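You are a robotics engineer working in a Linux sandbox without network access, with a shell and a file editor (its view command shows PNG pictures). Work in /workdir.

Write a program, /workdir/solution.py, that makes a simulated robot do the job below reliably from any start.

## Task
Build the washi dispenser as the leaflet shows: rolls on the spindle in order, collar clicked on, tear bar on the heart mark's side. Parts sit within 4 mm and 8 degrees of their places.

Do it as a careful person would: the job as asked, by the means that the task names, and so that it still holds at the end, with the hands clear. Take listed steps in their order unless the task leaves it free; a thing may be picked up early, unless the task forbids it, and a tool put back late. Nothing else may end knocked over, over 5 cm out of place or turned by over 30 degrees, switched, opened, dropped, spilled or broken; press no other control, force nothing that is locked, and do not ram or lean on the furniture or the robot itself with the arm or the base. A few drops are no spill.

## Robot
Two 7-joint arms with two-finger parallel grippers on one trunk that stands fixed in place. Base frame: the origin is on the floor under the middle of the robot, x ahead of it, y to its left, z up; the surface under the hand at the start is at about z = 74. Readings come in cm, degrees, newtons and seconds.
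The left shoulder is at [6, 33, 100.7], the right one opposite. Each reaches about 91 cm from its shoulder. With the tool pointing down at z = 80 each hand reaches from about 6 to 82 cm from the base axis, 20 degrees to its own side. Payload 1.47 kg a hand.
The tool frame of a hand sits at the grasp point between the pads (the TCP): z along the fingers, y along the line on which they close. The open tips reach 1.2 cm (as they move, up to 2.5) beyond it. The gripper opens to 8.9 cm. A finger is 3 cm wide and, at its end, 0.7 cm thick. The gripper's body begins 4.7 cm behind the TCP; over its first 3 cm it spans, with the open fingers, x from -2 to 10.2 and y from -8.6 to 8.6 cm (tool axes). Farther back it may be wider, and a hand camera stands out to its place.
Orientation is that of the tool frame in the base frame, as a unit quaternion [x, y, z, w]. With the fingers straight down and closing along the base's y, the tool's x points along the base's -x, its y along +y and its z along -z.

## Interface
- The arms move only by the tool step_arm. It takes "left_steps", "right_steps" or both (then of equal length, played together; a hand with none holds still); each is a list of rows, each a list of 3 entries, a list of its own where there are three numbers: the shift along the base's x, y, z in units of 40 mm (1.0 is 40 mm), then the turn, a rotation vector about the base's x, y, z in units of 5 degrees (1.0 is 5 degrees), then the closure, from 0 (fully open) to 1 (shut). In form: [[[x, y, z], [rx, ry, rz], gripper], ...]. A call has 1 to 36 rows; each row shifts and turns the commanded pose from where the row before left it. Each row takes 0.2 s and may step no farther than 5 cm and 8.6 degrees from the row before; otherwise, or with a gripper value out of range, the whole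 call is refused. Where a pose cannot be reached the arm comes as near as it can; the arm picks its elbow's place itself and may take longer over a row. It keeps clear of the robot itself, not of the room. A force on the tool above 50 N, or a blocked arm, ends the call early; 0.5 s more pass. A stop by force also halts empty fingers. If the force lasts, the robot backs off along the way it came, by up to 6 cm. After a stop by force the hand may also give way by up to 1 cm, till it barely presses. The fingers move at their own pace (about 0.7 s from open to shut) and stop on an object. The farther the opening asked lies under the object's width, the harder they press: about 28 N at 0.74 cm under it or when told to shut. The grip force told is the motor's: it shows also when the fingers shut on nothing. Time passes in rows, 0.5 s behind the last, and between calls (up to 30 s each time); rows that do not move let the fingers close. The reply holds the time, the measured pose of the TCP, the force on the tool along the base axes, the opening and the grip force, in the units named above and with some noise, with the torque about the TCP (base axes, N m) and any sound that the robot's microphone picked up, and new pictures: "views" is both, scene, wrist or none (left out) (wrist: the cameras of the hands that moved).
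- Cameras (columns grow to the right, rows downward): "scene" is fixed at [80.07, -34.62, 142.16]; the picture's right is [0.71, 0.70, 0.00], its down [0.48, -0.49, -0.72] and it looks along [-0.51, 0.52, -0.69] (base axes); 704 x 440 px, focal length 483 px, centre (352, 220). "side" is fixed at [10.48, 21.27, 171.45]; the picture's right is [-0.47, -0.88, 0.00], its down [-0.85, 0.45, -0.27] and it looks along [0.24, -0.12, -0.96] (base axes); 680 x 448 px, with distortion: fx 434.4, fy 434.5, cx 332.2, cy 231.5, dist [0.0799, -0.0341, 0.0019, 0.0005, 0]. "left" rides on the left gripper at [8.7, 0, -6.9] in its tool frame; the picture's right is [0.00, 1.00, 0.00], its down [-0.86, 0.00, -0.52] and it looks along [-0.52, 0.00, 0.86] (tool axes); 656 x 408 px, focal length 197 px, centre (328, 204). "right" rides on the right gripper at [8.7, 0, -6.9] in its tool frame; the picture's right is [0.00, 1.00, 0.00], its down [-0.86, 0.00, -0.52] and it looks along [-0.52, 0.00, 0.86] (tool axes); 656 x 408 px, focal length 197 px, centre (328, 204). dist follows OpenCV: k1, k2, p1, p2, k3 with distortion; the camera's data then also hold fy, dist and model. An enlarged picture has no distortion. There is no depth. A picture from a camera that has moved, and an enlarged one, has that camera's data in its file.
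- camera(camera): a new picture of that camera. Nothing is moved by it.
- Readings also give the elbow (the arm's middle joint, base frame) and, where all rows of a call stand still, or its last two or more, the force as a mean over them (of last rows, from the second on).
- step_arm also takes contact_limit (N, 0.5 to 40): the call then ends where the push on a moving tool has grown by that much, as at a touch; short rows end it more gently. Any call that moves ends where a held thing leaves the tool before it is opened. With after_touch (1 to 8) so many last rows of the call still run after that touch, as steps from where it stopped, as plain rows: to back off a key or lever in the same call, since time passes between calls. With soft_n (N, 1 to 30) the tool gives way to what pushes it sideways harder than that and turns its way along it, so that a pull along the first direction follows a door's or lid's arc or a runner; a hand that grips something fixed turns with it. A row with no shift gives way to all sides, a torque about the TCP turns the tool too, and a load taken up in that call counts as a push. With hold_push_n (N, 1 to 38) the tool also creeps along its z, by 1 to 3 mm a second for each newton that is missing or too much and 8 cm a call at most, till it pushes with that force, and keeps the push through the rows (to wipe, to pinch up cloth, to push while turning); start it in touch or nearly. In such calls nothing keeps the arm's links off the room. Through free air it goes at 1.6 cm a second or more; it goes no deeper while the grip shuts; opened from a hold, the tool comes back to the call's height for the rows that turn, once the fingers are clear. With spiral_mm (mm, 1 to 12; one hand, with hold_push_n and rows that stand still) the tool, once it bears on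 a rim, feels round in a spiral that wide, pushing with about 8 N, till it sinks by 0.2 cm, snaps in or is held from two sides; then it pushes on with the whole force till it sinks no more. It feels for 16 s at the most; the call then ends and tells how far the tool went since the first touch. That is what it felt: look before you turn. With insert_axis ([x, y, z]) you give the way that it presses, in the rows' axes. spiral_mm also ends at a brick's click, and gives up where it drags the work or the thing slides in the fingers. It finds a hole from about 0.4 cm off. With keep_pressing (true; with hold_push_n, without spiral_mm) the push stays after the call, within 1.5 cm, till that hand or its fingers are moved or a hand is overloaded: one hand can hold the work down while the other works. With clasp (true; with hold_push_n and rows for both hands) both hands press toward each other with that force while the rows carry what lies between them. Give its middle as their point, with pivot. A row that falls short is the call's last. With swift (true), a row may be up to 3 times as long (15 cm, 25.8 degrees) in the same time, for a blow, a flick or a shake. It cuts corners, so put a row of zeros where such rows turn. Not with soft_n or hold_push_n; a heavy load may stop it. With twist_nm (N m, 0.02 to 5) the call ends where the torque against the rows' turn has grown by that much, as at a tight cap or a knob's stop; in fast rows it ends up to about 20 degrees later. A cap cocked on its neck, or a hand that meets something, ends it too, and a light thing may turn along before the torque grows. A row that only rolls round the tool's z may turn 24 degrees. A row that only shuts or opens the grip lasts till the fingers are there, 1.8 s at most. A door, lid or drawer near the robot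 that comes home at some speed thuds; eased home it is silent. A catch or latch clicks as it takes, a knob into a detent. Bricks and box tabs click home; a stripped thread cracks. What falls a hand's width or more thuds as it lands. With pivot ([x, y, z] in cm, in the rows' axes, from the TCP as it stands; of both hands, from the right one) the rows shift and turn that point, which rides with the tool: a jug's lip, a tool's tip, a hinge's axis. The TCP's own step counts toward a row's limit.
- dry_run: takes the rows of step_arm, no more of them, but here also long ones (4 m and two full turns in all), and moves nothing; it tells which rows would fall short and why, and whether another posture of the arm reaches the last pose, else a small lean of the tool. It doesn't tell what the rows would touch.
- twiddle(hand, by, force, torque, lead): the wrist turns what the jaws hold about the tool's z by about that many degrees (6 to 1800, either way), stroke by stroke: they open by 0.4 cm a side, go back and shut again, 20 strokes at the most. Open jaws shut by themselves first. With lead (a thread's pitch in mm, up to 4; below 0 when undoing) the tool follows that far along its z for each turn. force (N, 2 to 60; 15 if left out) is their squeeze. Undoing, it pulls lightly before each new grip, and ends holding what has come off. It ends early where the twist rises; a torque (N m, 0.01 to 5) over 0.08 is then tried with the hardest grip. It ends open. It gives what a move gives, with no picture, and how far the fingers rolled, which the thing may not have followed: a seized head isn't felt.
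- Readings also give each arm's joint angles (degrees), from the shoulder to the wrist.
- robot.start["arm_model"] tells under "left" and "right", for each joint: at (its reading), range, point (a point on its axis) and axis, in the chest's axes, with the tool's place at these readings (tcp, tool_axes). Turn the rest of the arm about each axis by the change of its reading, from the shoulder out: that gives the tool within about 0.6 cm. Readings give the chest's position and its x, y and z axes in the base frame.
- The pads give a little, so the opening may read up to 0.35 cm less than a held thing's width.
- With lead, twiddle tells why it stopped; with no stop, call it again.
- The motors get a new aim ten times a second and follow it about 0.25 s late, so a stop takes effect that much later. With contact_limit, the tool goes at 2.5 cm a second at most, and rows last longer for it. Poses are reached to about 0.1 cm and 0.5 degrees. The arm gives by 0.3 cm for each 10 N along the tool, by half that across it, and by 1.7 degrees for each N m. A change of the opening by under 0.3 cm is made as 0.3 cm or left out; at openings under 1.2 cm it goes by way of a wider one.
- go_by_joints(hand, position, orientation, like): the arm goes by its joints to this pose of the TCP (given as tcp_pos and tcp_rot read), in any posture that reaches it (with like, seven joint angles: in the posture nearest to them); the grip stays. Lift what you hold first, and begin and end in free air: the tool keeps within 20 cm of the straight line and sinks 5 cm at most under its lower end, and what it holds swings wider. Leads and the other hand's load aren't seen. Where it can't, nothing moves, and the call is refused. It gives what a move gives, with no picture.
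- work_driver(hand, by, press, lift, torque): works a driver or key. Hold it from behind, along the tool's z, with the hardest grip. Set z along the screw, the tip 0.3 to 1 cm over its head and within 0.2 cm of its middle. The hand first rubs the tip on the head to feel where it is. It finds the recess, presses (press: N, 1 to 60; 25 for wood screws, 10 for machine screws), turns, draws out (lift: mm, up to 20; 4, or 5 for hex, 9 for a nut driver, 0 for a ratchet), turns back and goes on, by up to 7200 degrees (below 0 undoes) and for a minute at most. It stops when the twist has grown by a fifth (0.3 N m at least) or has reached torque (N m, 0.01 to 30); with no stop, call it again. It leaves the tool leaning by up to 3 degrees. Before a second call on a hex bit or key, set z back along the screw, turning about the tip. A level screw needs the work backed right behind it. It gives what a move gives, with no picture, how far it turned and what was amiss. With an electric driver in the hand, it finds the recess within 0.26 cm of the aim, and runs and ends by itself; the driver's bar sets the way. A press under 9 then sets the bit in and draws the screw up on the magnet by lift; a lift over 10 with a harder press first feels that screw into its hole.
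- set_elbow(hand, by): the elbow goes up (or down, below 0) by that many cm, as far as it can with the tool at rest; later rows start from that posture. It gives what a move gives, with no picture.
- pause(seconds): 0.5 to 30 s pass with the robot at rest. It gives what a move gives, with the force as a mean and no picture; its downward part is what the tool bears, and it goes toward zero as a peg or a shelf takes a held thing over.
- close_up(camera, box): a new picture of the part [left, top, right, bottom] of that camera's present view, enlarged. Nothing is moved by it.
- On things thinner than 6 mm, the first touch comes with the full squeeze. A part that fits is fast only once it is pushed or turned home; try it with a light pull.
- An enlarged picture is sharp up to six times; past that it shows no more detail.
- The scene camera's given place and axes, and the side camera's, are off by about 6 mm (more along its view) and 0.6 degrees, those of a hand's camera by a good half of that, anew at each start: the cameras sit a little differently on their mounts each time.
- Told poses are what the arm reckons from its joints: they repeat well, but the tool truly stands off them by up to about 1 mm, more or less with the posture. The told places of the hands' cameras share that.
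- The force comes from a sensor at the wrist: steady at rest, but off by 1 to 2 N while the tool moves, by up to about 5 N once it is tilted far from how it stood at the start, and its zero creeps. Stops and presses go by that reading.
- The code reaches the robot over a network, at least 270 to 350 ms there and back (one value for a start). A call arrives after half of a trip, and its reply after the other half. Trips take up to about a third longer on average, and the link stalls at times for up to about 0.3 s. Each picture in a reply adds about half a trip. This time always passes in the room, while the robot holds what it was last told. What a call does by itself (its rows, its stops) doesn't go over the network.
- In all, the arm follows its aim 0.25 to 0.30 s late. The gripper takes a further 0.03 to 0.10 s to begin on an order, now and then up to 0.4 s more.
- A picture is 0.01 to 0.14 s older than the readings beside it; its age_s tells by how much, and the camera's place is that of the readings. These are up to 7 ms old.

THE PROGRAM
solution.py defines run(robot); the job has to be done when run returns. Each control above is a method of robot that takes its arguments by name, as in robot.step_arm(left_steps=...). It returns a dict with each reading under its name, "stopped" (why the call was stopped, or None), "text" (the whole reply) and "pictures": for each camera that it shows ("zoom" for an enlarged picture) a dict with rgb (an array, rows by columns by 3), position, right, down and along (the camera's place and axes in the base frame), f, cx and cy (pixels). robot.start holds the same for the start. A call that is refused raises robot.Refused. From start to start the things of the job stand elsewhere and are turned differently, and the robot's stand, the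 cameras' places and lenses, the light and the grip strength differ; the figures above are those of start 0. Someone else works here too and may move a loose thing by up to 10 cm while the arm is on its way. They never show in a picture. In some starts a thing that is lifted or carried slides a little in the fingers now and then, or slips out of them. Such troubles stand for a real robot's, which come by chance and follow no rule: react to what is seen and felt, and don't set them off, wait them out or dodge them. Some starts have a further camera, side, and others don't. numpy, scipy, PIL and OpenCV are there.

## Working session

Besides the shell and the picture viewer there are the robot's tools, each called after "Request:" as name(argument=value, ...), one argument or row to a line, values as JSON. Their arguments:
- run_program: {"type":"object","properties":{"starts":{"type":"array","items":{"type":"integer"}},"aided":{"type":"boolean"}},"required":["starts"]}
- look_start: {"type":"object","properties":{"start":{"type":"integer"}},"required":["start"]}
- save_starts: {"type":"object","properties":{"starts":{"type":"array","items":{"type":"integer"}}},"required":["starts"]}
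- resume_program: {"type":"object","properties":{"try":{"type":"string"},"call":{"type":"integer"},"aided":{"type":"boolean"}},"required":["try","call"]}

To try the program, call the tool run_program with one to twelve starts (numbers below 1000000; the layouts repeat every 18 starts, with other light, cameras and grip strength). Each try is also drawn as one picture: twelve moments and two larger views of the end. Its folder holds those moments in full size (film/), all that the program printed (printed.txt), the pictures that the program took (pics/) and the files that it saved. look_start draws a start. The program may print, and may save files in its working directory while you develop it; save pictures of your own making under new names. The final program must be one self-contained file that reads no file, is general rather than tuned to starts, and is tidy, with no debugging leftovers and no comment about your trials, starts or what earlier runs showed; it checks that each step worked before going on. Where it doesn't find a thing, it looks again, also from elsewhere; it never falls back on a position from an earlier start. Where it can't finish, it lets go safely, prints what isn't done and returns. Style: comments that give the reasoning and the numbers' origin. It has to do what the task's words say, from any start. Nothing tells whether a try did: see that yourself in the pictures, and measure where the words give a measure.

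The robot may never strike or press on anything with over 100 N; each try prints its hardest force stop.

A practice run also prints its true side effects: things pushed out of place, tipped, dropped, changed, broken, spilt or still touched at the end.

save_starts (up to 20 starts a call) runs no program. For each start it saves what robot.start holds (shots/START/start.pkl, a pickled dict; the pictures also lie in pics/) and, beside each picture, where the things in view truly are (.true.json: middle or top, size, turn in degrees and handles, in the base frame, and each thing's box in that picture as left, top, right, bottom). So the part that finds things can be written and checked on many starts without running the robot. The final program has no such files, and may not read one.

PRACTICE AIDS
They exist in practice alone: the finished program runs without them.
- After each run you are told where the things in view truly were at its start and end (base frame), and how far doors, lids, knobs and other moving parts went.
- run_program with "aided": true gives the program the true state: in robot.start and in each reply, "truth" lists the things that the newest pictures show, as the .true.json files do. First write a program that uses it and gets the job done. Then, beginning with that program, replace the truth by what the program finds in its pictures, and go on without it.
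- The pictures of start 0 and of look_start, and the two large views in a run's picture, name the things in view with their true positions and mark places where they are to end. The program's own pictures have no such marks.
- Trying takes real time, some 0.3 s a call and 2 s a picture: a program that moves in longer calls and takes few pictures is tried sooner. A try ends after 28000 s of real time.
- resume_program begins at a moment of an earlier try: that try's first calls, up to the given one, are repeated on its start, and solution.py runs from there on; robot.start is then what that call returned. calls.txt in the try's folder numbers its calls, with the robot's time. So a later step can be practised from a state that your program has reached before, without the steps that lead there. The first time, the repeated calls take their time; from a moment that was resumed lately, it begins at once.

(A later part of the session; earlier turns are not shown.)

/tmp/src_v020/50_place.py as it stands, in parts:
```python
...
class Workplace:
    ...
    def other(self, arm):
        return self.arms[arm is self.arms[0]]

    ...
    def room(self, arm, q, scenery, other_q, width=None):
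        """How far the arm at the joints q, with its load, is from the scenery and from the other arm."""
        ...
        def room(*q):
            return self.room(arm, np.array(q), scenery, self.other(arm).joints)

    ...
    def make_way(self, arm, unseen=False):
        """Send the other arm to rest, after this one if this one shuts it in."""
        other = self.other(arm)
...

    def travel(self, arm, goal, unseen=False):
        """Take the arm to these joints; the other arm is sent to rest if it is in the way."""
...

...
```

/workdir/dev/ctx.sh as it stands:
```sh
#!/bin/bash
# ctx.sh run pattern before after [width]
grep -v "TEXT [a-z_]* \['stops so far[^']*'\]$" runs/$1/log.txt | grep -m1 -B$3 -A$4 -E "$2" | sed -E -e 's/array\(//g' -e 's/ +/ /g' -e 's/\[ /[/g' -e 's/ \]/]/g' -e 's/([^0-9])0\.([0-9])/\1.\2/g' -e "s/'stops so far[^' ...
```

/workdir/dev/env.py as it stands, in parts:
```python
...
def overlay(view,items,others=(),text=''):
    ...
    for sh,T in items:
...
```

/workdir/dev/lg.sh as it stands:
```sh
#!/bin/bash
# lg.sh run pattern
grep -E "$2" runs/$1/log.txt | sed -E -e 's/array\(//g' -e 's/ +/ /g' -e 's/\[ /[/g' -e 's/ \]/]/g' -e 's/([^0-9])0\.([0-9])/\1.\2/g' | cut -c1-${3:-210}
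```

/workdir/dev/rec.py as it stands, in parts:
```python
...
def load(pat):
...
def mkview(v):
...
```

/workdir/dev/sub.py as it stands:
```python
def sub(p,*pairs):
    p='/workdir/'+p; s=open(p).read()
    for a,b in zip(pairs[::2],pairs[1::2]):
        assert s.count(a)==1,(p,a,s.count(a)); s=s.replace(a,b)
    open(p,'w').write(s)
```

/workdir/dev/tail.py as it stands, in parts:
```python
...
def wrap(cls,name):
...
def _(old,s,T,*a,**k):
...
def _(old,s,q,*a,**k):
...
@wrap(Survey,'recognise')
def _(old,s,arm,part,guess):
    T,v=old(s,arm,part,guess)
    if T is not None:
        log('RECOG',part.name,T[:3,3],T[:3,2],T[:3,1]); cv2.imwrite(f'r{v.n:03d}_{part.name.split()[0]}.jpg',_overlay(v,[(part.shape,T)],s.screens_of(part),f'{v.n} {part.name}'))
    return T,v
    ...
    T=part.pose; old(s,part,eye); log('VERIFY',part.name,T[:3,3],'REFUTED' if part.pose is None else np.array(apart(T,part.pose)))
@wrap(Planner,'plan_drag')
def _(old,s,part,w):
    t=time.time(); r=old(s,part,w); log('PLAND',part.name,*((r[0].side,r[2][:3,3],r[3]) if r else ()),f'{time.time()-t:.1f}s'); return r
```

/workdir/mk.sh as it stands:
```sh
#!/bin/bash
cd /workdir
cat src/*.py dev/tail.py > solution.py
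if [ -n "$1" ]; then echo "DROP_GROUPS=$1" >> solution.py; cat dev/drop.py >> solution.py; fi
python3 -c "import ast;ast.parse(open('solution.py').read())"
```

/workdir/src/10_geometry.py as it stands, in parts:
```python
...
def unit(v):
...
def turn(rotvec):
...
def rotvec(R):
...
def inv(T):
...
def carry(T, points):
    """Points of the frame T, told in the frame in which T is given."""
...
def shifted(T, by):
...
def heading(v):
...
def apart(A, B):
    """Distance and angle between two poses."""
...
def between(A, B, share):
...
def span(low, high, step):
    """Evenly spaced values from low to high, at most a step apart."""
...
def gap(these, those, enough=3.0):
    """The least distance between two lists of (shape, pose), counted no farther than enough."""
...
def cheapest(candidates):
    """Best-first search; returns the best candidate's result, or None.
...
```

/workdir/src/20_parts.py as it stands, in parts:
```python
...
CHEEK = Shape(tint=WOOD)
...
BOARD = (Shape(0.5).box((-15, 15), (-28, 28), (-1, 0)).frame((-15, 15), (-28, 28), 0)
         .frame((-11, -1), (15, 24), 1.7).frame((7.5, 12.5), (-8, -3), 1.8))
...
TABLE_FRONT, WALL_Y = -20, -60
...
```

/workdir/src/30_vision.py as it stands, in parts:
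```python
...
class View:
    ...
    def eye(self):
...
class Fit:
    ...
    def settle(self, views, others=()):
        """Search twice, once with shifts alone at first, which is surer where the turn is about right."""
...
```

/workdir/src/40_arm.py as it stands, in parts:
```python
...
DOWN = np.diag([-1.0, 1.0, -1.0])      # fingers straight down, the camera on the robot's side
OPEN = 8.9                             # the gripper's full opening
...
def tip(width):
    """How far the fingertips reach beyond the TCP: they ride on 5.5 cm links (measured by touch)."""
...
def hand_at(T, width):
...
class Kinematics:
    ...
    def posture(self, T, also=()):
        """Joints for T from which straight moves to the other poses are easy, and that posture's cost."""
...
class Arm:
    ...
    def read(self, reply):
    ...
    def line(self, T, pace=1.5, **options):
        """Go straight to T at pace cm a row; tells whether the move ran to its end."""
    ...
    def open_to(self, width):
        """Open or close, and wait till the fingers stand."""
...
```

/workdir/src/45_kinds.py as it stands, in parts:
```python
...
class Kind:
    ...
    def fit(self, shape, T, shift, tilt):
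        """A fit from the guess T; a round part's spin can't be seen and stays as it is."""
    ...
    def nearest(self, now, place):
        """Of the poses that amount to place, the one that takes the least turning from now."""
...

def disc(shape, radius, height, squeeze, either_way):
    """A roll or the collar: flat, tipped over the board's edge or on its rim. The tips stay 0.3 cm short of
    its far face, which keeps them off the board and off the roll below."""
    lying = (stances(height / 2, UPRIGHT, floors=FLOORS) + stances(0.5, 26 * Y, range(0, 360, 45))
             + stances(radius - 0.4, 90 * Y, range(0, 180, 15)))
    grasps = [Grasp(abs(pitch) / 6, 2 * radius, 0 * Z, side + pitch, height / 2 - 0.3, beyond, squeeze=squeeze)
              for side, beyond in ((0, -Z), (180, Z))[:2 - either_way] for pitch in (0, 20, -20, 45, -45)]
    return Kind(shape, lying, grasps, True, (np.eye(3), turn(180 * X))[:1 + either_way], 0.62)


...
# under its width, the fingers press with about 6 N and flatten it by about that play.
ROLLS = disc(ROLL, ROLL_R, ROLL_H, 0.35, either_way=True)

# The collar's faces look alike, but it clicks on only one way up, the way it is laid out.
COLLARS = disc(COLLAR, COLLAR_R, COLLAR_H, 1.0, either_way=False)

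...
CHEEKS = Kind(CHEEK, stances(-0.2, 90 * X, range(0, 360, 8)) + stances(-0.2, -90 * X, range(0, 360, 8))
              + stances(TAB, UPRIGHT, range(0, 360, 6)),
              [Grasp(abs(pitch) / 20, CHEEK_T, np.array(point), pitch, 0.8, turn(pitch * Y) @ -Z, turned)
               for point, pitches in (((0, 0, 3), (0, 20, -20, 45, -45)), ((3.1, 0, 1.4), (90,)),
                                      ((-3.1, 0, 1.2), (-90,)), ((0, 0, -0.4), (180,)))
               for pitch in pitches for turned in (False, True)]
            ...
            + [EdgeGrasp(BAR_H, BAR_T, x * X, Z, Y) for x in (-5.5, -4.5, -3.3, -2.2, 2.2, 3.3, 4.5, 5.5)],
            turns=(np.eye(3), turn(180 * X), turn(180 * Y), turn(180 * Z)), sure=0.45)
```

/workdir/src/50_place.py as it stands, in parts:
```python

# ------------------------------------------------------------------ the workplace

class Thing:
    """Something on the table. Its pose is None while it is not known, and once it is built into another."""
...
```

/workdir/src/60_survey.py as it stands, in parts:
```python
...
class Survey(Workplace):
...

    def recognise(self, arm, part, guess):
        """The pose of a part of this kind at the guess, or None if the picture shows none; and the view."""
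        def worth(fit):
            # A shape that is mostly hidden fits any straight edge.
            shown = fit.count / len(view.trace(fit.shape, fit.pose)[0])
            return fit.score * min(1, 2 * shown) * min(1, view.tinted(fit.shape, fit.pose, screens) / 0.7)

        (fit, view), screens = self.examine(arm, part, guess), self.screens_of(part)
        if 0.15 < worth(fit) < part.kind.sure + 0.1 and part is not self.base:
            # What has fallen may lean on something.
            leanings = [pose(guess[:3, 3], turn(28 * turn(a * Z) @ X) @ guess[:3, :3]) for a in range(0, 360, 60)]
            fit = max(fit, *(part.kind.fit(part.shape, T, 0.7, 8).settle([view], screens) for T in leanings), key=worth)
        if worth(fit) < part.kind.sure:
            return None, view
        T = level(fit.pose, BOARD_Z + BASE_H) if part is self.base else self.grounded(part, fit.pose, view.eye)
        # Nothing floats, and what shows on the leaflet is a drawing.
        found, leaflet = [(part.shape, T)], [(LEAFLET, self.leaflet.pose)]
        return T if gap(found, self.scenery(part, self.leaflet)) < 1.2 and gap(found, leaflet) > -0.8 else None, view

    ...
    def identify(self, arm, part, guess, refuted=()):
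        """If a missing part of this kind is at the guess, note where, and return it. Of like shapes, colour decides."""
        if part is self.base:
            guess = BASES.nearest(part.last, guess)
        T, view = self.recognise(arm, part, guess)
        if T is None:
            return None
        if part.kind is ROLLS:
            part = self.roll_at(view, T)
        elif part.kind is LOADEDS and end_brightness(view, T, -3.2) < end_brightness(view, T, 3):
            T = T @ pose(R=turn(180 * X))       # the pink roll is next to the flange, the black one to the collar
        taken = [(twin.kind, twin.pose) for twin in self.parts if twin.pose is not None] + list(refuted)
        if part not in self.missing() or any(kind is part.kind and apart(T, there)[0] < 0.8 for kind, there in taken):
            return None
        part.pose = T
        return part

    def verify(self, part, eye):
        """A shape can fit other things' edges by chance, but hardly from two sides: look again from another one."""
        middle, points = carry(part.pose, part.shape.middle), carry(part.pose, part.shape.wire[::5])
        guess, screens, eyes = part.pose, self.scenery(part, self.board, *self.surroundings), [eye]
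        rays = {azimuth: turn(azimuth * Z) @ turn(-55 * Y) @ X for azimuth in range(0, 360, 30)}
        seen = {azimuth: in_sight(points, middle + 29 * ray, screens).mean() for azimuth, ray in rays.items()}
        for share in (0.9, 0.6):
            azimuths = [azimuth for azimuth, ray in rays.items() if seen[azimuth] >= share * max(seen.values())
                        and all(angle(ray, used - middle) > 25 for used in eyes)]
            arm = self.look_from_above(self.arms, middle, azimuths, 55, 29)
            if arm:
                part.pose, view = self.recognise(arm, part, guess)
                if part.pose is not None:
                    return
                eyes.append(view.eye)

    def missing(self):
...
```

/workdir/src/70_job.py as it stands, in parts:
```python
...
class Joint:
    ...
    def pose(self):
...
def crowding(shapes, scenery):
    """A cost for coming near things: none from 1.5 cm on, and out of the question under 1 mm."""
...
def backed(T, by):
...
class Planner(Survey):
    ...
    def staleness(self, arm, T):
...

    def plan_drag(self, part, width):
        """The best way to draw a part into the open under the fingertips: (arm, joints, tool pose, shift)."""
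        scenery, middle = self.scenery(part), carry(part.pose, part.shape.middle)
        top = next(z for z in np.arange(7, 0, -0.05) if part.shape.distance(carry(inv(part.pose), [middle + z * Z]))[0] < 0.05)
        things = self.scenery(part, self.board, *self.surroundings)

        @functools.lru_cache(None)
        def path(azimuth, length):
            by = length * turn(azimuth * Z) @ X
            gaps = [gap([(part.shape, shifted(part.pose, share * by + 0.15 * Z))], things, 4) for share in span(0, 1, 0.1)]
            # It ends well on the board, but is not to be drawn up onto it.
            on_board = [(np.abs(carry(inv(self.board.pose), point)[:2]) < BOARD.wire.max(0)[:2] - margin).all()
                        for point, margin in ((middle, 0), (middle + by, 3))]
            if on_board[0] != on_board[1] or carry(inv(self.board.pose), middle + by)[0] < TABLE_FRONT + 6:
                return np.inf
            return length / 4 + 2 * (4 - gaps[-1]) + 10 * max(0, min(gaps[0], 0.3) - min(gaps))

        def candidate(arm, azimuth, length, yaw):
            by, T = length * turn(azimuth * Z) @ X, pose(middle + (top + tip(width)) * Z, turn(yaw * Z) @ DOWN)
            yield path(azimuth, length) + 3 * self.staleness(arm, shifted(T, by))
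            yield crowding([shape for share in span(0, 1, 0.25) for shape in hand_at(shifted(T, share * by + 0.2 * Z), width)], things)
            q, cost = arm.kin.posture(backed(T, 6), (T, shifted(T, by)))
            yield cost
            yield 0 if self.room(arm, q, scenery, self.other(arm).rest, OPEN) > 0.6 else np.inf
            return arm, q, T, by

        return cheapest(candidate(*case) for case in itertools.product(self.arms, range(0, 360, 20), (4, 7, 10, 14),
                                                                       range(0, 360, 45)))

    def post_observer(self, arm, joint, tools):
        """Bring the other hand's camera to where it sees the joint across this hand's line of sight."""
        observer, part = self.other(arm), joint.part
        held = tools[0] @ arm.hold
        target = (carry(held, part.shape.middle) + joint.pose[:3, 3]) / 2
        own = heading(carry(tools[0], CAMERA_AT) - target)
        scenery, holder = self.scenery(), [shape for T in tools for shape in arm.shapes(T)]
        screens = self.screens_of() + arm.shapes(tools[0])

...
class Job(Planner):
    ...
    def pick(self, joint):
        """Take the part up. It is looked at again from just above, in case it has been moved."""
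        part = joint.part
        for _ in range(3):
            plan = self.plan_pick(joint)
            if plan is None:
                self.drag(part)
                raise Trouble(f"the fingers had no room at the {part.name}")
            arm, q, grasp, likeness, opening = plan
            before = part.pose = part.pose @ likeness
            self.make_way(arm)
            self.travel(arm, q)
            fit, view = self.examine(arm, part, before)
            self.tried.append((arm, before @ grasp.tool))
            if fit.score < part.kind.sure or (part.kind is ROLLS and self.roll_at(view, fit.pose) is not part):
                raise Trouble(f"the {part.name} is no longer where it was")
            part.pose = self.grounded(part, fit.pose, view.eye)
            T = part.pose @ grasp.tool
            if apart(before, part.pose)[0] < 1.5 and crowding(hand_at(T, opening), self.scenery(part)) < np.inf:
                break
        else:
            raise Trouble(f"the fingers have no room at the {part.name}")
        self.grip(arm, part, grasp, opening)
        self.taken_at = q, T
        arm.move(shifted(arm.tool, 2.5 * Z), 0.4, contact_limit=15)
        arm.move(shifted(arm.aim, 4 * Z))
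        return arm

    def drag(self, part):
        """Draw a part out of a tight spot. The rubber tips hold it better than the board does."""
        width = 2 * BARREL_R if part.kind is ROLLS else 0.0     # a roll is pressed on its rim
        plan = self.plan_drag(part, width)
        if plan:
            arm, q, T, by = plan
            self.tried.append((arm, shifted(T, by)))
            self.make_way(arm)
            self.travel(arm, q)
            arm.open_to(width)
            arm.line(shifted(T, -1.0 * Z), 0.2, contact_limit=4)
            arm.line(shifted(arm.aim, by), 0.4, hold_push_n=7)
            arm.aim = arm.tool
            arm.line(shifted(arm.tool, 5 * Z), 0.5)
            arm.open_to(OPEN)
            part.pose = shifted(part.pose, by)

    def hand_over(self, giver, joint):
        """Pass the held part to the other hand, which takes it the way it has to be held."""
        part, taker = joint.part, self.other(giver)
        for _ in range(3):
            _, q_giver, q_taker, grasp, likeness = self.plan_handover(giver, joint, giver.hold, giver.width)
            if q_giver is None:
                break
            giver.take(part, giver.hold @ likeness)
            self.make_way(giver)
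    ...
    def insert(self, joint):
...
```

```bash
cd /workdir && cp -r src /tmp/src_v024 && python3 - <<'EOF'
import re,sys
sys.path.insert(0,'dev')
from sub import sub
s=open('src/70_job.py').read()
a=s.index('    def plan_drag'); b=s.index('    def post_observer')
s=s[:a]+'''    def plan_push(self, part):
        """The best way to push a part into the open with the shut fingers: (arm, joints, tool pose, shift)."""
        scenery, middle = self.scenery(part), carry(part.pose, part.shape.middle)
        things, points = self.scenery(part, self.board, *self.surroundings), carry(part.pose, part.shape.wire) - middle

        @functools.lru_cache(None)
        def path(azimuth, length):
            by = length * turn(azimuth * Z) @ X
            gaps = [gap([(part.shape, shifted(part.pose, share * by + 0.15 * Z))], things, 4) for share in span(0, 1, 0.1)]
            # It ends well on the board, but can't be pushed up onto it.
            on_board = [(np.abs(carry(inv(self.board.pose), point)[:2]) < BOARD.wire.max(0)[:2] - margin).all()
                        for point, margin in ((middle, 0), (middle + by, 3))]
            if on_board[0] != on_board[1] or carry(inv(self.board.pose), middle + by)[0] < TABLE_FRONT + 6:
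                return np.inf
            return length / 4 + 6 / (0.5 + max(gaps[-1], 0)) + 10 * max(0, min(gaps[0], 0.3) - min(gaps))

        def candidate(arm, azimuth, length, yaw):
            # The tips start 2 cm behind the part, a millimetre over what it lies on, flat side first if they can.
            ahead = turn(azimuth * Z) @ X
            start = middle + ((points @ ahead).min() - 2) * ahead + (points[:, 2].min() + 0.1 + tip(0)) * Z
            T, by = pose(start, turn((azimuth + yaw) * Z) @ DOWN), (length + 1) * ahead
            yield path(azimuth, length) + 3 * self.staleness(arm, T) + abs(np.cos(np.radians(yaw)))
            stroke = [shifted(T, share * by + 0.3 * Z) for share in span(0, 1, 0.2)]
            yield crowding([shape for there in stroke for shape in hand_at(there, 0)], scenery)
            q, cost = arm.kin.posture(backed(T, 6), (T, shifted(T, by)))
            yield cost
            yield 0 if self.room(arm, q, self.scenery(), self.other(arm).rest, OPEN) > 0.6 else np.inf
            return arm, q, T, by

        return cheapest(candidate(*case) for case in itertools.product(self.arms, range(0, 360, 15), (4, 7, 10, 14),
                                                                       range(0, 360, 45)))

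'''+s[b:]
a=s.index('    def drag'); b=s.index('    def hand_over')
s=s[:a]+'''    def push(self, part):
        """Push a part out of a tight spot; it slides at under 2 N, so a greater force means that it jams."""
        plan = self.plan_push(part)
        if plan:
            arm, q, T, by = plan
            self.tried.append((arm, T))
            self.make_way(arm)
            self.travel(arm, q)
            arm.open_to(0)
            if not arm.line(T, 0.2, contact_limit=4):
                arm.line(backed(arm.tool, 0.1))
            arm.line(shifted(arm.aim, by), 0.4, contact_limit=6)
            part.pose = shifted(part.pose, (arm.tool - T)[:3, 3] * (1, 1, 0))
            arm.line(shifted(arm.tool, 5 * Z - 0.5 * unit(by)), 0.5)
            arm.open_to(OPEN)

'''+s[b:]
s=s.replace('self.drag(part)','self.push(part)')
open('src/70_job.py','w').write(s)
sub('src/60_survey.py','''        """A shape can fit other things' edges by chance, but hardly from two sides: look again from another one."""''',
'''        """A shape can fit other things' edges by chance, but hardly in one pose from two sides: look from others."""''',
'''        for share in (0.9, 0.6):
''','''        for share in (0.9, 0.6, 0.6):
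''',
'''                part.pose, view = self.recognise(arm, part, guess)
                if part.pose is not None:
                    return
                eyes.append(view.eye)
''','''                T, view = self.recognise(arm, part, guess)
                if T is not None:
                    distance, turning = apart(T, part.kind.nearest(T, guess))
                    guess = part.pose = T
                    if distance < 1.5 and turning < 12:
                        return
                eyes.append(view.eye)
        if len(eyes) > 1:
            part.pose = None
''')
sub('src/45_kinds.py','def disc(shape, radius, height, squeeze, either_way):','def disc(shape, radius, height, squeeze, either_way, sure):',
'[:1 + either_way], 0.62)','[:1 + either_way], sure)','either_way=True)','either_way=True, sure=0.62)','either_way=False)','either_way=False, sure=0.52)')
sub('dev/tail.py',"@wrap(Planner,'plan_drag')\ndef _(old,s,part,w):\n    t=time.time(); r=old(s,part,w)","@wrap(Planner,'plan_push')\ndef _(old,s,part):\n    t=time.time(); r=old(s,part)")
EOF
cat dev/rec.py dev/env.py | head -60; grep -n "between(" src/*.py
```

```text
exec(open('/workdir/dev/env.py').read())
def load(pat):
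    out=[]
    for f in sorted(glob.glob(f'/workdir/runs/{pat}/rec.pkl')):
        for r in pickle.load(open(f,'rb')): r['run']=f.split('/')[-2]; out.append(r)
    return out
def mkview(v):
    p=dict(v['pic']); p['rgb']=cv2.imdecode(p['rgb'],1) if p['rgb'].ndim<3 else p['rgb']
    o='left' if v['side']=='right' else 'right'
    return View(p,v['mount'],hand_at(*v['tools'][v['side']])[:2]+hand_at(*v['tools'][o]))
def zooms(run):
    calls=[int(l.split()[0]) for l in open(f'/workdir/runs/{run}/calls.txt') if 'close_up' in l]
    return dict(zip(calls,sorted(glob.glob(f'/workdir/runs/{run}/pics/*_zoom.png'),key=lambda f:int(f.split('/')[-1].split('_')[0]))))
import sys,glob,pickle,json,time; sys.path.insert(0,'/workdir')
for _f in sorted(glob.glob('/workdir/src/*.py')): exec(compile(open(_f).read(),_f,'exec'))
from mont import mont
np.set_printoptions(precision=2,suppress=True,linewidth=160)
def overlay(view,items,others=(),text=''):
    im=np.uint8(view.rgb[:,:,::-1]).copy()
    for sh,T in items:
        for u in view.trace(sh,T,[o for o in others if o[0] is not sh])[1]: cv2.circle(im,tuple(int(a) for a in np.round(u*8)),7,(0,255,0),-1,shift=3)
    cv2.putText(im,text,(4,400),0,.55,(0,0,255),2)
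    return im
src/10_geometry.py:71:def between(A, B, share):
```

```bash
cd /workdir && python3 - <<'EOF'
import sys
sys.path.insert(0,'dev')
from sub import sub
sub('src/10_geometry.py','''def between(A, B, share):
    return pose(A[:3, 3] + share * (B[:3, 3] - A[:3, 3]),
                turn(share * rotvec(B[:3, :3] @ A[:3, :3].T)) @ A[:3, :3])


''','')
EOF
cat > dev/t374.py <<'EOF'
exec(open('/workdir/dev/rec.py').read())
R=[r for r in load('024_start374') if r['what']=='examine' and r['n'] in (329,331,333)]
ims=[]
for r in R:
    v=mkview(r['view']); guess=r['guess']; t=time.time()
    alts=[]
    for flip in (0,180):
        for a in (0,90,-90,180,153,-120):
            T=guess@pose(CHEEK.middle)@pose(R=turn(flip*Z)@turn(a*Y))@pose(-CHEEK.middle)
            T=shifted(T,(carry(guess,CHEEK.wire)[:,2].min()-carry(T,CHEEK.wire)[:,2].min())*Z)
            alts.append((flip,a,CHEEKS.fit(CHEEK,T,0.7,8).settle([v])))
    print(r['n'],round(r['score'],2),[(f,a,round(x.score,2)) for f,a,x in alts],round(time.time()-t,1))
    b=max(alts,key=lambda x:x[2].score)[2]; ims.append(overlay(v,[(CHEEK,b.pose)]))
cv2.imwrite('v/a.png',np.hstack(ims))
EOF
python3 dev/t374.py | sed 's/np.float64//g'
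```

```text
329 0.67 [(0, 0, (0.59)), (0, 90, (0.69)), (0, -90, (0.75)), (0, 180, (0.66)), (0, 153, (0.74)), (0, -120, (0.66)), (180, 0, (0.61)), (180, 90, (0.81)), (180, -90, (0.71)), (180, 180, (0.68)), (180, 153, (0.68)), (180, -120, (0.65))] 2.2
331 0.14 [(0, 0, (0.14)), (0, 90, (0.7)), (0, -90, (0.21)), (0, 180, (0.19)), (0, 153, (0.11)), (0, -120, (0.15)), (180, 0, (0.2)), (180, 90, (0.2)), (180, -90, (0.36)), (180, 180, (0.17)), (180, 153, (0.06)), (180, -120, (0.14))] 2.5
333 0.14 [(0, 0, (0.14)), (0, 90, (0.73)), (0, -90, (0.23)), (0, 180, (0.17)), (0, 153, (0.13)), (0, -120, (0.22)), (180, 0, (0.16)), (180, 90, (0.22)), (180, -90, (0.47)), (180, 180, (0.15)), (180, 153, (0.17)), (180, -120, (0.13))] 2.4
```

View /workdir/v/a.png

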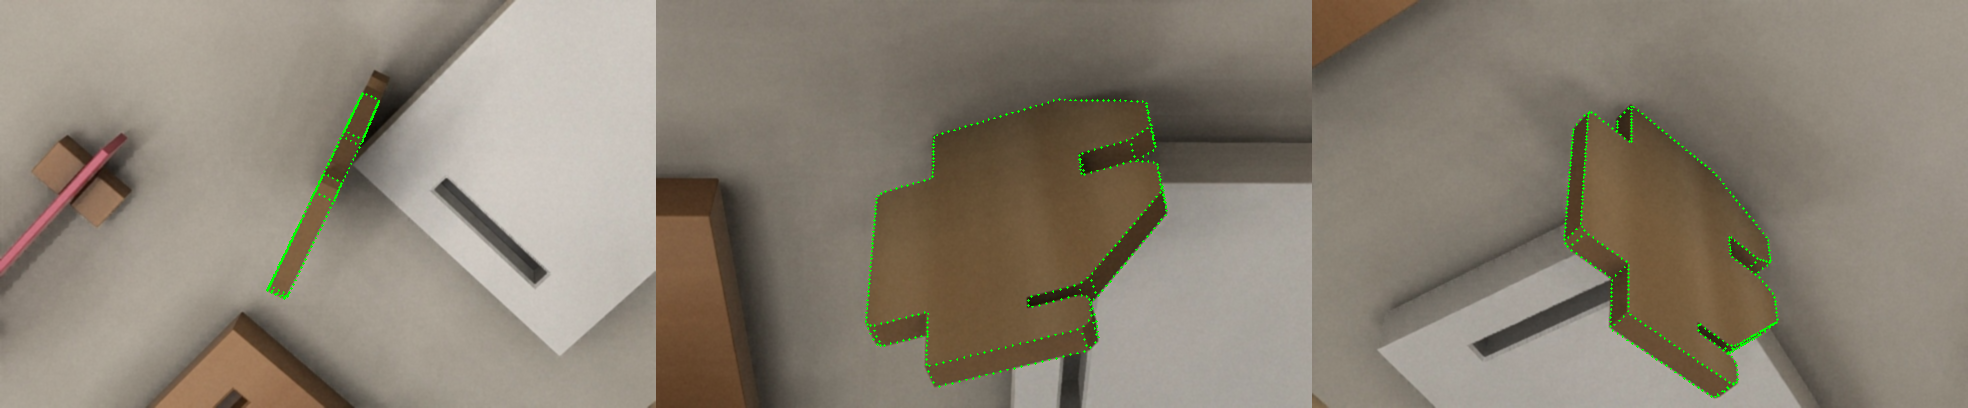

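```bash
cd /workdir && python3 - <<'EOF'
import sys
sys.path.insert(0,'dev')
from sub import sub
sub('src/45_kinds.py','''

# ------------------------------------------------------------------ the workplace''' if False else '''            turns=(np.eye(3), turn(180 * X), turn(180 * Y), turn(180 * Z)), sure=0.45)
''','''            turns=(np.eye(3), turn(180 * X), turn(180 * Y), turn(180 * Z)), sure=0.45)


def on_each_edge(T):
    """A cheek that stands where T does, facing either way, on each edge of its outline that can bear it."""
    floor = carry(T, CHEEK.wire)[:, 2].min()
    for facing, edge in itertools.product((90, -90), (0, 90, 120, 180, -153, -90)):
        R = turn((heading(T[:3, 1]) + facing) * Z) @ turn(edge * Y)
        standing = pose(carry(T, CHEEK.middle) - R @ CHEEK.middle, R)
        yield shifted(standing, (floor - carry(standing, CHEEK.wire)[:, 2].min()) * Z)
''')
sub('src/60_survey.py','def recognise(self, arm, part, guess):','def recognise(self, arm, part, guess, rivals=()):',
'"""The pose of a part of this kind at the guess, or None if the picture shows none; and the view."""',
'"""The pose of a part of this kind at the guess or at a rival one, or None if none shows; and the view."""',
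'''            leanings = [pose(guess[:3, 3], turn(28 * turn(a * Z) @ X) @ guess[:3, :3]) for a in range(0, 360, 60)]
            fit = max(fit, *(part.kind.fit(part.shape, T, 0.7, 8).settle([view], screens) for T in leanings), key=worth)
''','''            leanings = [pose(guess[:3, 3], turn(28 * turn(a * Z) @ X) @ guess[:3, :3]) for a in range(0, 360, 60)]
            rivals = [*rivals, *leanings]
        fit = max([fit] + [part.kind.fit(part.shape, T, 0.7, 8).settle([view], screens) for T in rivals], key=worth)
''','''                T, view = self.recognise(arm, part, guess)
                if T is not None:
''','''                # From above, a cheek looks much the same whichever edge it stands on.
                standing = part.kind is CHEEKS and abs(guess[2, 1]) < 0.5
                T, view = self.recognise(arm, part, guess, on_each_edge(guess) if standing else ())
                if T is not None:
''')
sub('dev/tail.py',"def _(old,s,arm,part,guess):\n    T,v=old(s,arm,part,guess)","def _(old,s,arm,part,guess,*a):\n    T,v=old(s,arm,part,guess,*a)")
EOF
./mk.sh "[['spindle','spindle','pink roll','orange roll','black roll','collar'],['first cheek','second cheek'],['loaded','tear bar','tear bar']]"
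```

```text
(no output)
```

Request:
run_program(
  starts=[370,374,375,369,360,380],
)

```text
start 370: the program ran to its end; ended at 752 s after 381 calls; force stops 0; side effects: none; picture: runs/025_start370/film.png
truly, at the start (base frame, cm): dispenser cheek middle [30.2, 16.4, 78.7], turned -90.0 degrees; dispenser cheek middle [36.2, 16.4, 78.7], turned -90.0 degrees; tear bar middle [45.7, 16.0, 76.5], turned -90.0 degrees; roll spindle middle [45.8, -18.5, 76.7], turned 173.0 degrees; washi roll middle [39.0, -17.6, 75.8], turned 38.0 degrees; washi roll middle [52.9, -21.5, 75.8], turned 12.0 degrees; washi roll middle [34.4, -26.0, 75.8], turned 73.0 degrees; washi roll middle [25.6, -13.3, 75.8], turned 0.0 degrees; washi roll middle [24.9, -6.2, 75.8], turned 107.0 degrees; spindle collar middle [46.1, 2.5, 75.6], turned -150.0 degrees; folded teal t-shirt middle [58.2, -43.4, 77.0], turned -89.0 degrees; folded teal t-shirt middle [58.8, -42.9, 75.0], turned -91.0 degrees; dispenser kit board middle [39.2, -3.0, 75.4], turned -90.0 degrees; dispenser base middle [34.2, -3.0, 76.0], turned -90.0 degrees; yellow t-shirt middle [61.4, 38.3, 77.7], its own corners (two of the hem, then the upper outer ends) [[62.8, 33.4, 74.5], [56.8, 35.2, 74.6], [52.7, 38.1, 74.5], [62.7, 41.8, 74.6]], the middle of its top edge [56.8, 36.5, 79.1], 18% lying open; t-shirt basket middle [60.2, 38.0, 77.2], turned 0.0 degrees
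truly, at the end (base frame, cm): dispenser cheek middle [30.2, 16.4, 78.7], turned -90.0 degrees; dispenser cheek middle [43.5, -8.5, 75.3], turned -120.0 degrees; tear bar middle [45.7, 16.0, 76.5], turned -90.0 degrees; roll spindle middle [49.3, -8.5, 81.9], turned -166.0 degrees; washi roll middle [49.3, -8.5, 78.8], turned 58.0 degrees; washi roll middle [49.3, -8.5, 80.3], turned 37.0 degrees; washi roll middle [49.3, -8.6, 81.8], turned 88.0 degrees; washi roll middle [49.3, -8.5, 83.3], turned 0.0 degrees; washi roll middle [49.3, -8.5, 84.8], turned 166.0 degrees; spindle collar middle [49.3, -8.5, 86.5], turned -146.0 degrees; folded teal t-shirt middle [58.2, -43.4, 77.0], turned -89.0 degrees; yellow t-shirt middle [61.4, 38.3, 77.7], its own corners (two of the hem, then the upper outer ends) [[62.8, 33.4, 74.5], [56.8, 35.2, 74.6], [52.7, 38.1, 74.5], [62.7, 41.8, 74.6]], the middle of its top edge [56.8, 36.5, 79.1], 18% lying open; t-shirt basket middle [60.2, 38.0, 77.2], turned 0.0 degrees; folded teal t-shirt middle [58.8, -42.9, 75.0], turned -91.0 degrees
the collar has left the fingers
the first cheek has left the fingers
the fingers had no room at the first cheek
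the fingers had no room at the first cheek
the fingers had no room at the first cheek
the fingers had no room at the first cheek
the fingers had no room at the first cheek
the fingers had no room at the first cheek
the fingers had no room at the first cheek
Not done: set the first cheek in; set the second cheek in; lay the spindle in the notches; set the tear bar in; check the dispenser

start 374: the program ran to its end; ended at 936 s after 488 calls; force stops 0; side effects: none; picture: runs/025_start374/film.png
truly, at the start (base frame, cm): dispenser cheek middle [30.2, 31.4, 78.7], turned -90.0 degrees; dispenser cheek middle [36.2, 31.4, 78.7], turned -90.0 degrees; tear bar middle [45.7, 31.0, 76.5], turned -90.0 degrees; roll spindle middle [42.6, -11.8, 76.7], turned 47.0 degrees; washi roll middle [30.9, -0.7, 75.8], turned -97.0 degrees; washi roll middle [52.9, -6.1, 75.8], turned 172.0 degrees; washi roll middle [53.6, 0.3, 75.8], turned 85.0 degrees; washi roll middle [23.2, -3.4, 75.5], turned 81.0 degrees; washi roll middle [52.5, 21.6, 75.8], turned -151.0 degrees; spindle collar middle [42.6, -1.8, 75.6], turned 16.0 degrees; dispenser base middle [34.2, 12.0, 76.0], turned -90.0 degrees; dispenser kit board middle [39.2, 12.0, 75.4], turned -90.0 degrees; dispenser leaflet middle [71.7, 14.1, 87.3], turned -93.0 degrees; folded teal t-shirt middle [58.2, -28.4, 77.0], turned -89.0 degrees; folded teal t-shirt middle [58.8, -27.9, 75.0], turned -91.0 degrees; yellow t-shirt middle [61.4, 53.3, 77.7], its own corners (two of the hem, then the upper outer ends) [[62.8, 48.4, 74.5], [56.8, 50.2, 74.6], [52.7, 53.1, 74.5], [62.7, 56.8, 74.6]], the middle of its top edge [56.8, 51.5, 79.1], 18% lying open
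truly, at the end (base frame, cm): dispenser cheek middle [34.3, 17.5, 79.0], turned 0.0 degrees; dispenser cheek middle [34.3, 6.4, 79.0], turned 0.0 degrees; tear bar middle [31.2, 12.0, 80.3], turned -90.0 degrees; roll spindle middle [35.5, 12.0, 81.0], turned 180.0 degrees; washi roll middle [35.6, 15.1, 81.0], turned 0.0 degrees; washi roll middle [35.5, 13.3, 81.0], turned 180.0 degrees; washi roll middle [35.5, 11.8, 81.0], turned 180.0 degrees; washi roll middle [35.5, 10.3, 81.0], turned 180.0 degrees; washi roll middle [35.5, 8.8, 81.0], turned 180.0 degrees; spindle collar middle [35.5, 7.5, 81.0], turned 0.0 degrees; dispenser base middle [34.2, 12.0, 76.0], turned -90.0 degrees; dispenser kit board middle [39.2, 12.0, 75.4], turned -90.0 degrees; folded teal t-shirt middle [58.2, -28.4, 77.0], turned -89.0 degrees; folded teal t-shirt middle [58.8, -27.9, 75.0], turned -91.0 degrees
the pink roll has left the fingers
the first cheek has left the fingers
the tear bar has left the fingers
The dispenser is built.

start 375: the program ran to its end; ended at 659 s after 336 calls; force stops 0; side effects: none; picture: runs/025_start375/film.png
truly, at the start (base frame, cm): dispenser cheek middle [45.2, 16.4, 78.7], turned -90.0 degrees; dispenser cheek middle [51.2, 16.4, 78.7], turned -90.0 degrees; tear bar middle [60.7, 16.0, 76.5], turned -90.0 degrees; roll spindle middle [58.9, 4.7, 76.7], turned 55.0 degrees; washi roll middle [42.0, -24.6, 75.8], turned 89.0 degrees; washi roll middle [55.7, -20.1, 75.8], turned 62.0 degrees; washi roll middle [65.8, -24.1, 75.8], turned 142.0 degrees; washi roll middle [44.3, -14.2, 75.8], turned 113.0 degrees; washi roll middle [59.9, -12.3, 75.8], turned 91.0 degrees; spindle collar middle [69.9,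 -15.3, 75.3], turned 117.0 degrees; dispenser base middle [49.2, -3.0, 76.0], turned -90.0 degrees; dispenser kit board middle [54.2, -3.0, 75.4], turned -90.0 degrees; folded teal t-shirt middle [73.2, -43.4, 77.0], turned -89.0 degrees; folded teal t-shirt middle [73.8, -42.8, 75.0], turned -91.0 degrees
truly, at the end (base frame, cm): dispenser cheek middle [47.2, 13.6, 78.7], turned -93.0 degrees; dispenser cheek middle [53.2, 13.3, 78.7], turned -93.0 degrees; tear bar middle [62.6, 12.5, 76.5], turned -93.0 degrees; roll spindle middle [59.9, -7.4, 76.7], turned 143.0 degrees; washi roll middle [41.5, -27.0, 75.8], turned 85.0 degrees; washi roll middle [55.6, -23.3, 75.8], turned 58.0 degrees; washi roll middle [65.5, -27.8, 75.8], turned 139.0 degrees; washi roll middle [44.5, -16.8, 75.8], turned 109.0 degrees; washi roll middle [60.2, -15.7, 75.8], turned 88.0 degrees; spindle collar middle [71.0, -17.8, 75.1], turned 167.0 degrees
the spindle has shifted too far in the fingers
the spindle and its place can't be made out
the spindle and its place can't be made out
the spindle and its place can't be made out
the spindle and its place can't be made out
the spindle and its place can't be made out
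the spindle and its place can't be made out
the spindle and its place can't be made out
Not done: stand the spindle up; thread the pink roll; thread the teal roll; thread the orange roll; thread the purple roll; thread the black roll; click the collar on; find the heart mark; set the first cheek in; set the second cheek in; lay the spindle in the notches; set the tear bar in; check the dispenser

start 369: the program ran to its end; ended at 945 s after 454 calls; force stops 0; side effects: none; picture: runs/025_start369/film.png
truly, at the start (base frame, cm): dispenser cheek middle [40.2, 26.4, 78.7], turned -90.0 degrees; dispenser cheek middle [46.2, 26.4, 78.7], turned -90.0 degrees; tear bar middle [55.7, 26.0, 76.5], turned -90.0 degrees; roll spindle middle [56.0, 15.4, 76.7], turned -105.0 degrees; washi roll middle [37.2, -19.2, 75.8], turned -38.0 degrees; washi roll middle [63.9, -5.2, 75.8], turned -71.0 degrees; washi roll middle [34.4, 9.0, 75.8], turned 129.0 degrees; washi roll middle [34.3, -8.9, 75.8], turned -175.0 degrees; washi roll middle [56.6, 7.3, 75.8], turned 176.0 degrees; spindle collar middle [53.2, -8.9, 75.6], turned -112.0 degrees; dispenser base middle [44.2, 7.0, 76.0], turned -90.0 degrees; dispenser kit board middle [49.2, 7.0, 75.4], turned -90.0 degrees
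truly, at the end (base frame, cm): dispenser cheek middle [44.3, 12.5, 79.0], turned 0.0 degrees; dispenser cheek middle [44.3, 1.4, 79.0], turned 0.0 degrees; tear bar middle [41.2, 7.2, 80.3], turned -90.0 degrees; roll spindle middle [45.6, 6.9, 81.0], turned 180.0 degrees; washi roll middle [45.6, 10.0, 81.0], turned 0.0 degrees; washi roll middle [45.6, 8.2, 81.0], turned 0.0 degrees; washi roll middle [45.6, 6.7, 81.0], turned 0.0 degrees; washi roll middle [45.6, 5.2, 81.0], turned 180.0 degrees; washi roll middle [45.6, 3.7, 81.0], turned 180.0 degrees; spindle collar middle [45.6, 2.4, 81.0], turned 0.0 degrees; dispenser base middle [44.2, 7.0, 76.0], turned -90.0 degrees
the spindle has left the fingers
the first cheek has left the fingers
the tear bar has left the fingers
The dispenser is built.

start 360: the program ran to its end; ended at 992 s after 513 calls; force stops 0; side effects: none; picture: runs/025_start360/film.png
truly, at the start (base frame, cm): dispenser cheek middle [30.2, 31.4, 78.7], turned -90.0 degrees; dispenser cheek middle [36.2, 31.4, 78.7], turned -90.0 degrees; tear bar middle [45.7, 31.0, 76.5], turned -90.0 degrees; roll spindle middle [47.1, 18.9, 76.7], turned -54.0 degrees; washi roll middle [27.4, -0.7, 75.8], turned 68.0 degrees; washi roll middle [41.9, -12.3, 75.8], turned 45.0 degrees; washi roll middle [54.1, 17.2, 75.8], turned -68.0 degrees; washi roll middle [51.7, -11.3, 75.8], turned 38.0 degrees; washi roll middle [29.5, -14.0, 75.8], turned 162.0 degrees; spindle collar middle [53.6, 0.7, 75.6], turned 45.0 degrees; dispenser base middle [34.2, 12.0, 76.0], turned -90.0 degrees; dispenser kit board middle [39.2, 12.0, 75.4], turned -90.0 degrees; dispenser leaflet middle [71.3, 11.1, 87.3], turned -86.0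 degrees; yellow t-shirt middle [61.4, 53.3, 77.7], its own corners (two of the hem, then the upper outer ends) [[62.8, 48.4, 74.5], [56.8, 50.2, 74.6], [52.7, 53.1, 74.5], [62.7, 56.8, 74.6]], the middle of its top edge [56.8, 51.5, 79.1], 18% lying open; t-shirt basket middle [60.2, 53.0, 77.2], turned 0.0 degrees; folded teal t-shirt middle [58.2, -28.4, 77.0], turned -89.0 degrees
truly, at the end (base frame, cm): dispenser cheek middle [34.3, 17.5, 79.0], turned 0.0 degrees; dispenser cheek middle [34.3, 6.4, 79.0], turned 0.0 degrees; tear bar middle [31.1, 12.0, 80.3], turned -90.0 degrees; roll spindle middle [35.6, 11.9, 81.0], turned 0.0 degrees; washi roll middle [35.6, 15.1, 81.0], turned -180.0 degrees; washi roll middle [35.6, 13.3, 81.0], turned -180.0 degrees; washi roll middle [35.5, 11.8, 81.0], turned 0.0 degrees; washi roll middle [35.6, 10.3, 81.0], turned 0.0 degrees; washi roll middle [35.6, 8.8, 81.0], turned -180.0 degrees; spindle collar middle [35.6, 7.4, 81.0], turned -180.0 degrees; dispenser base middle [34.2, 12.0, 76.0], turned -90.0 degrees; dispenser kit board middle [39.2, 12.0, 75.4], turned -90.0 degrees; folded teal t-shirt middle [58.2, -28.4, 77.0], turned -89.0 degrees; folded teal t-shirt middle [58.8, -27.9, 75.0], turned -91.0 degrees
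the pink roll has left the fingers
the first cheek has left the fingers
the tear bar has left the fingers
The dispenser is built.

start 380: the program ran to its end; ended at 379 s after 200 calls; force stops 0; side effects: none; picture: runs/025_start380/film.png
truly, at the start (base frame, cm): dispenser cheek middle [40.2, 16.4, 78.7], turned -90.0 degrees; dispenser cheek middle [46.2, 16.4, 78.7], turned -90.0 degrees; tear bar middle [55.7, 16.0, 76.5], turned -90.0 degrees; roll spindle middle [48.7, 9.2, 77.2], turned 141.0 degrees; washi roll middle [33.3, -13.4, 75.5], turned 127.0 degrees; washi roll middle [55.4, -26.3, 75.8], turned 124.0 degrees; washi roll middle [64.7, 0.2, 75.6], turned 50.0 degrees; washi roll middle [63.0, -15.7, 75.8], turned 82.0 degrees; washi roll middle [55.9, 0.7, 75.8], turned 136.0 degrees; spindle collar middle [53.4, -6.8, 75.6], turned -81.0 degrees; dispenser base middle [44.2, -3.0, 76.0], turned -90.0 degrees; dispenser kit board middle [49.2, -3.0, 75.4], turned -90.0 degrees
truly, at the end (base frame, cm): dispenser cheek middle [40.2, 16.4, 78.7], turned -90.0 degrees; dispenser cheek middle [46.2, 16.4, 78.7], turned -90.0 degrees; tear bar middle [55.7, 16.0, 76.5], turned -90.0 degrees; roll spindle middle [48.7, 9.2, 77.2], turned 141.0 degrees; washi roll middle [33.3, -13.4, 75.5], turned 127.0 degrees; washi roll middle [55.4, -26.3, 75.8], turned 124.0 degrees; washi roll middle [64.7, 0.2, 75.6], turned 50.0 degrees; washi roll middle [63.0, -15.7, 75.8], turned 82.0 degrees; washi roll middle [55.9, 0.7, 75.8], turned 136.0 degrees; spindle collar middle [53.4, -6.8, 75.6], turned -81.0 degrees
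the spindle is no longer where it was
the spindle is no longer where it was
the spindle is no longer where it was
the spindle is no longer where it was
the spindle is no longer where it was
the spindle is no longer where it was
the spindle is no longer where it was
the spindle is no longer where it was
Not done: stand the spindle up; thread the pink roll; thread the teal roll; thread the orange roll; thread the purple roll; thread the black roll; click the collar on; find the heart mark; set the first cheek in; set the second cheek in; lay the spindle in the notches; set the tear bar in; check the dispenser
```

```bash
cd /workdir && dev/ctx.sh 025_start375 'TROUBLE' 32 14 190
```

```text
[85s #45] RECOG orange roll [65.85 -24.01 75.74] [0. 0. 1.] [-0. 1. -0.]
[85s #45] VERIFY orange roll [65.72 -24. 75.74] [.13 .25]
[89s #46] swing right [44.42 -20.3 95.76] [8. -14. 1. 136. 22. 57. 87.] dq 1.2
[89s #47] examine purple roll .85 241 [44.35 -14.17 75.8] [-0. -0. 1.] d [.15 .45]
[89s #47] RECOG purple roll [44.35 -14.13 75.75] [-0. -0. 1.] [0. 1. 0.]
[89s #47] VERIFY purple roll [44.25 -14.05 75.76] [.12 .45]
[92s #48] swing right [38.9 -29.93 95.82] [-3. -34. -2. 152. 20. 55. 106.] dq .4
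[92s #49] examine pink roll .82 241 [42.02 -24.55 75.79] [0. 0. 1.] d [.15 .28]
[92s #49] RECOG pink roll [42.04 -24.52 75.75] [0. 0. 1.] [-0. 1. -0.]
[92s #49] VERIFY pink roll [41.93 -24.44 75.74] [.13 .28]
[96s #50] swing right [66.8 -20.7 95.31] [6. 22. 1. 95. 18. 53. 117.] dq .3
[96s #51] examine collar .81 248 [69.98 -15.32 75.36] [.46 -0. .89] d [.13 .29]
[96s #51] RECOG collar [69.98 -15.31 75.34] [.46 -0. .89] [0. 1. 0.]
[96s #51] VERIFY collar [69.87 -15.26 75.35] [.13 .29]
[99s #52] swing right [55.87 -.69 96.73] [30. 13. 1. 107. 12. 45. 143.] dq .6
[99s #53] examine spindle .74 260 [59.03 4.81 76.55] [.81 -.59 -.03] d [.16 1.1]
[99s #53] RECOG spindle [58.95 4.68 76.76] [.81 -.59 -.03] [.59 .81 -0.]
[99s #53] VERIFY spindle [58.97 4.75 76.69] [.11 1.1]
[99s #53] STEP spindle
[99s #53] PLAN spindle right [26. 57. 2. 52. 18. 82. 58.] w 3.0 G [1.74 0. .5] [-.94 0. -.34] open 4.8 5.2s
[106s #54] swing right [61.25 2.99 84.01] [25. 57. 3. 52. 18. 82. 59.] dq 1.1
[106s #55] examine spindle .71 232 [58.92 4.78 76.7] [.81 -.58 -.04] d [.13 .56]
[109s #56] line right [60.65 3.54 82.17] err [-.08 .02 -0.] [-.1 -0. .41] F [.1, -.2, .4] w 4.75 
[112s #57] line right [59.42 4.42 78.47] err [-.04 .04 .03] [-.14 -.11 .4] F [-.1, .0, .4] w 4.75 
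[115s #59] open right 2.0 -> 3.0 25.7 F [-.1, .1, .3]
[117s #60] line right [59.4 4.43 80.98] err [.04 .02 .06] [-.01 .03 -.14] F [-.3, .2, -.4] w 3.0 
[119s #61] line right [59.4 4.43 84.98] err [-.04 -.01 0.] [.04 .13 -.03] F [.0, -.1, -.8] w 3.0 
[119s #61] DROPS {'black roll': .65, 'second cheek': .32, 'tear bar': .71}
[124s #62] swing right [62.69 -9.3 96.] [16. 22. 0. 135. -16. -48. 6.] dq .9
[125s #63] swing right [62.62 -9.27 85.74] [18. 40. 0. 131. -13. -61. 2.] dq .6
[129s #64] swing left [62.22 3.05 93.23] [19. 23. 2. 100. 41. 46. 94.] dq .2
[129s #66] sight spindle 2 .57 396 [-.04 .04 .22 .08 -18.23 .23] | host .03 178 [.11 .07 -.02 -.01 -.01 -.15] | obs [[-.02, .19, .08])] 
[129s #66] TROUBLE the spindle has shifted too far in the fingers
[139s #69] line right [62.62 -9.29 97.7] err [.06 0. .06] [0. 0. 0.] F [.7, .2, -.5] w 2.96 
[142s #71] swing right [58.51 -25.84 103.46] [7. -12. 1. 133. -9. 23. 4.] dq .5
[144s #72] swing right [31.99 -33.02 109.73] [0. -42. -0. 131. 0. 91. 0.] dq .1
[144s #72] swing right [31.99 -33.02 109.73] [0. -42. -0. 131. 0. 91. 0.] dq .1
[147s #73] swing left [52.68 -4.89 108.44] [42. 18. -0. 77. -7. 77. 43.] dq .3
[147s #74] examine first cheek .06 318 [51.4 16.76 76.82] [-.04 .01 1.] d [.23 2.46]
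[147s #75] examine first cheek .09 303 [52.41 16.81 76.73] [.01 -0. 1.] d [1.17 8.12]
[147s #76] examine second cheek .09 309 [44.81 16.15 76.74] [-.05 -.02 1.] d [.64 5.09]
[147s #77] examine second cheek .09 322 [44.87 16.83 76.97] [-.03 0. 1.] d [.47 3.76]
[147s #78] examine tear bar .46 296 [62.91 15.73 76.67] [-.01 -.03 1.] d [2.18 3.4]
[147s #78] RECOG tear bar [63.06 16.52 75.25] [-.02 .37 .93] [-1. .06 -.05]
[147s #79] examine pink roll .07 241 [41.95 -24.83 76.05] [.65 .69 .31] d [.45 71.74]
[147s #80] examine teal roll .04 241 [55.72 -19.84 75.79] [.15 .75 .64] d [.16 49.92]
[147s #81] examine orange roll .09 241 [66.6 -24.38 76.16] [-.09 .84 .53] d [.93 57.82]
```

```bash
cd /workdir && dev/lg.sh 025_start380 'examine spindle|RECOG spindle|TROUBLE|PLAN|VERIFY spindle' 170 | head -16; echo; dev/lg.sh 025_start370 'DROP|PLAN|TROUBLE|RECOG first' 170 | sed -n '/DROP f/,$p' | head -16
```

```text
[54s #39] examine spindle .4 273 [49.36 10.38 77.22] [.37 .93 -.03] d [.89 2.32]
[54s #39] RECOG spindle [48.81 9.26 76.89] [.38 .92 .01] [-.82 .33 .46]
[102s #54] examine spindle .42 237 [48.81 9.27 77.35] [.36 .93 -.03] d [.46 2.18]
[106s #56] examine spindle .4 233 [48.76 9.16 77.21] [.35 .94 -.04] d [.34 3.01]
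[116s #59] examine spindle .54 247 [48.8 9.07 77.17] [.37 .93 -.05] d [.34 3.32]
[116s #59] RECOG spindle [49.15 9.07 76.66] [.37 .93 -.05] [-.82 .35 .46]
[116s #59] VERIFY spindle [48.81 9.26 76.89] [.46 3.32]
[116s #59] PLAN spindle left [18. 26. 1. 105. 24. 65. 76.] w 3.0 G [1.74 -0. -1.5] [-.94 0. -.34] open 4.8 3.7s
[127s #62] examine spindle .34 231 [48.75 9.16 77.19] [.36 .93 -.05] d [.67 .62]
[127s #62] TROUBLE the spindle is no longer where it was
[143s #79] examine spindle .53 250 [48.81 9.15 77.18] [.38 .93 -0.] d [.63 2.86]
[143s #79] RECOG spindle [48.77 9.24 76.88] [.38 .93 -0.] [.9 -.37 -.22]
[143s #79] PLAN spindle right [49. 51. -1. 60. -8. 87. -17.] w 3.0 G [1.74 -0. -1.5] [-.94 0. -.34] open 4.8 4.3s
[159s #81] examine spindle .4 231 [48.82 9.11 77.22] [.37 .93 -.04] d [.37 2.42]
[159s #81] TROUBLE the spindle is no longer where it was
[172s #97] examine spindle .54 251 [48.81 9.12 77.21] [.38 .93 -0.] d [.36 .21]

[563s #294] DROP first cheek [36.09 -3.49 81.61]
[564s #295] TROUBLE the first cheek has left the fingers
[578s #314] RECOG first cheek [41.91 -.36 75.41] [.89 -.44 .06] [.05 -.04 -1.]
[596s #316] RECOG first cheek [41.88 -.34 75.35] [.89 -.45 -0.] [-.01 -.01 -1.]
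[596s #316] PLAN none first cheek [41.88 -.34 75.35] [-55.22 88.46 -89.03] .0s
[596s #316] PLAND first cheek right [43.57 5.45 77.54] [-0. -5. 0.] 2.2s
[622s #324] TROUBLE the fingers had no room at the first cheek
[632s #329] RECOG first cheek [41.97 -3.77 75.4] [.86 -.5 .05] [.03 -.04 -1.]
[636s #333] RECOG first cheek [42. -3.81 75.35] [.86 -.51 .01] [.01 .01 -1.]
[636s #333] PLAN none first cheek [42. -3.81 75.35] [-51.12 90.7 -90.91] .0s
[636s #333] PLAND first cheek left [43.63 1.85 77.55] [-0. -5. 0.] 2.5s
[666s #342] TROUBLE the fingers had no room at the first cheek
[681s #350] RECOG first cheek [42.03 -7.39 75.48] [.86 -.5 -0.] [-.02 -.03 -1.]
[685s #354] RECOG first cheek [42.02 -7.43 75.33] [.86 -.51 0.] [-0. -.01 -1.]
[685s #354] PLAN none first cheek [42.02 -7.43 75.33] [-52.53 90.72 -91.51] .0s
[685s #354] PLAND first cheek 8.8s
```

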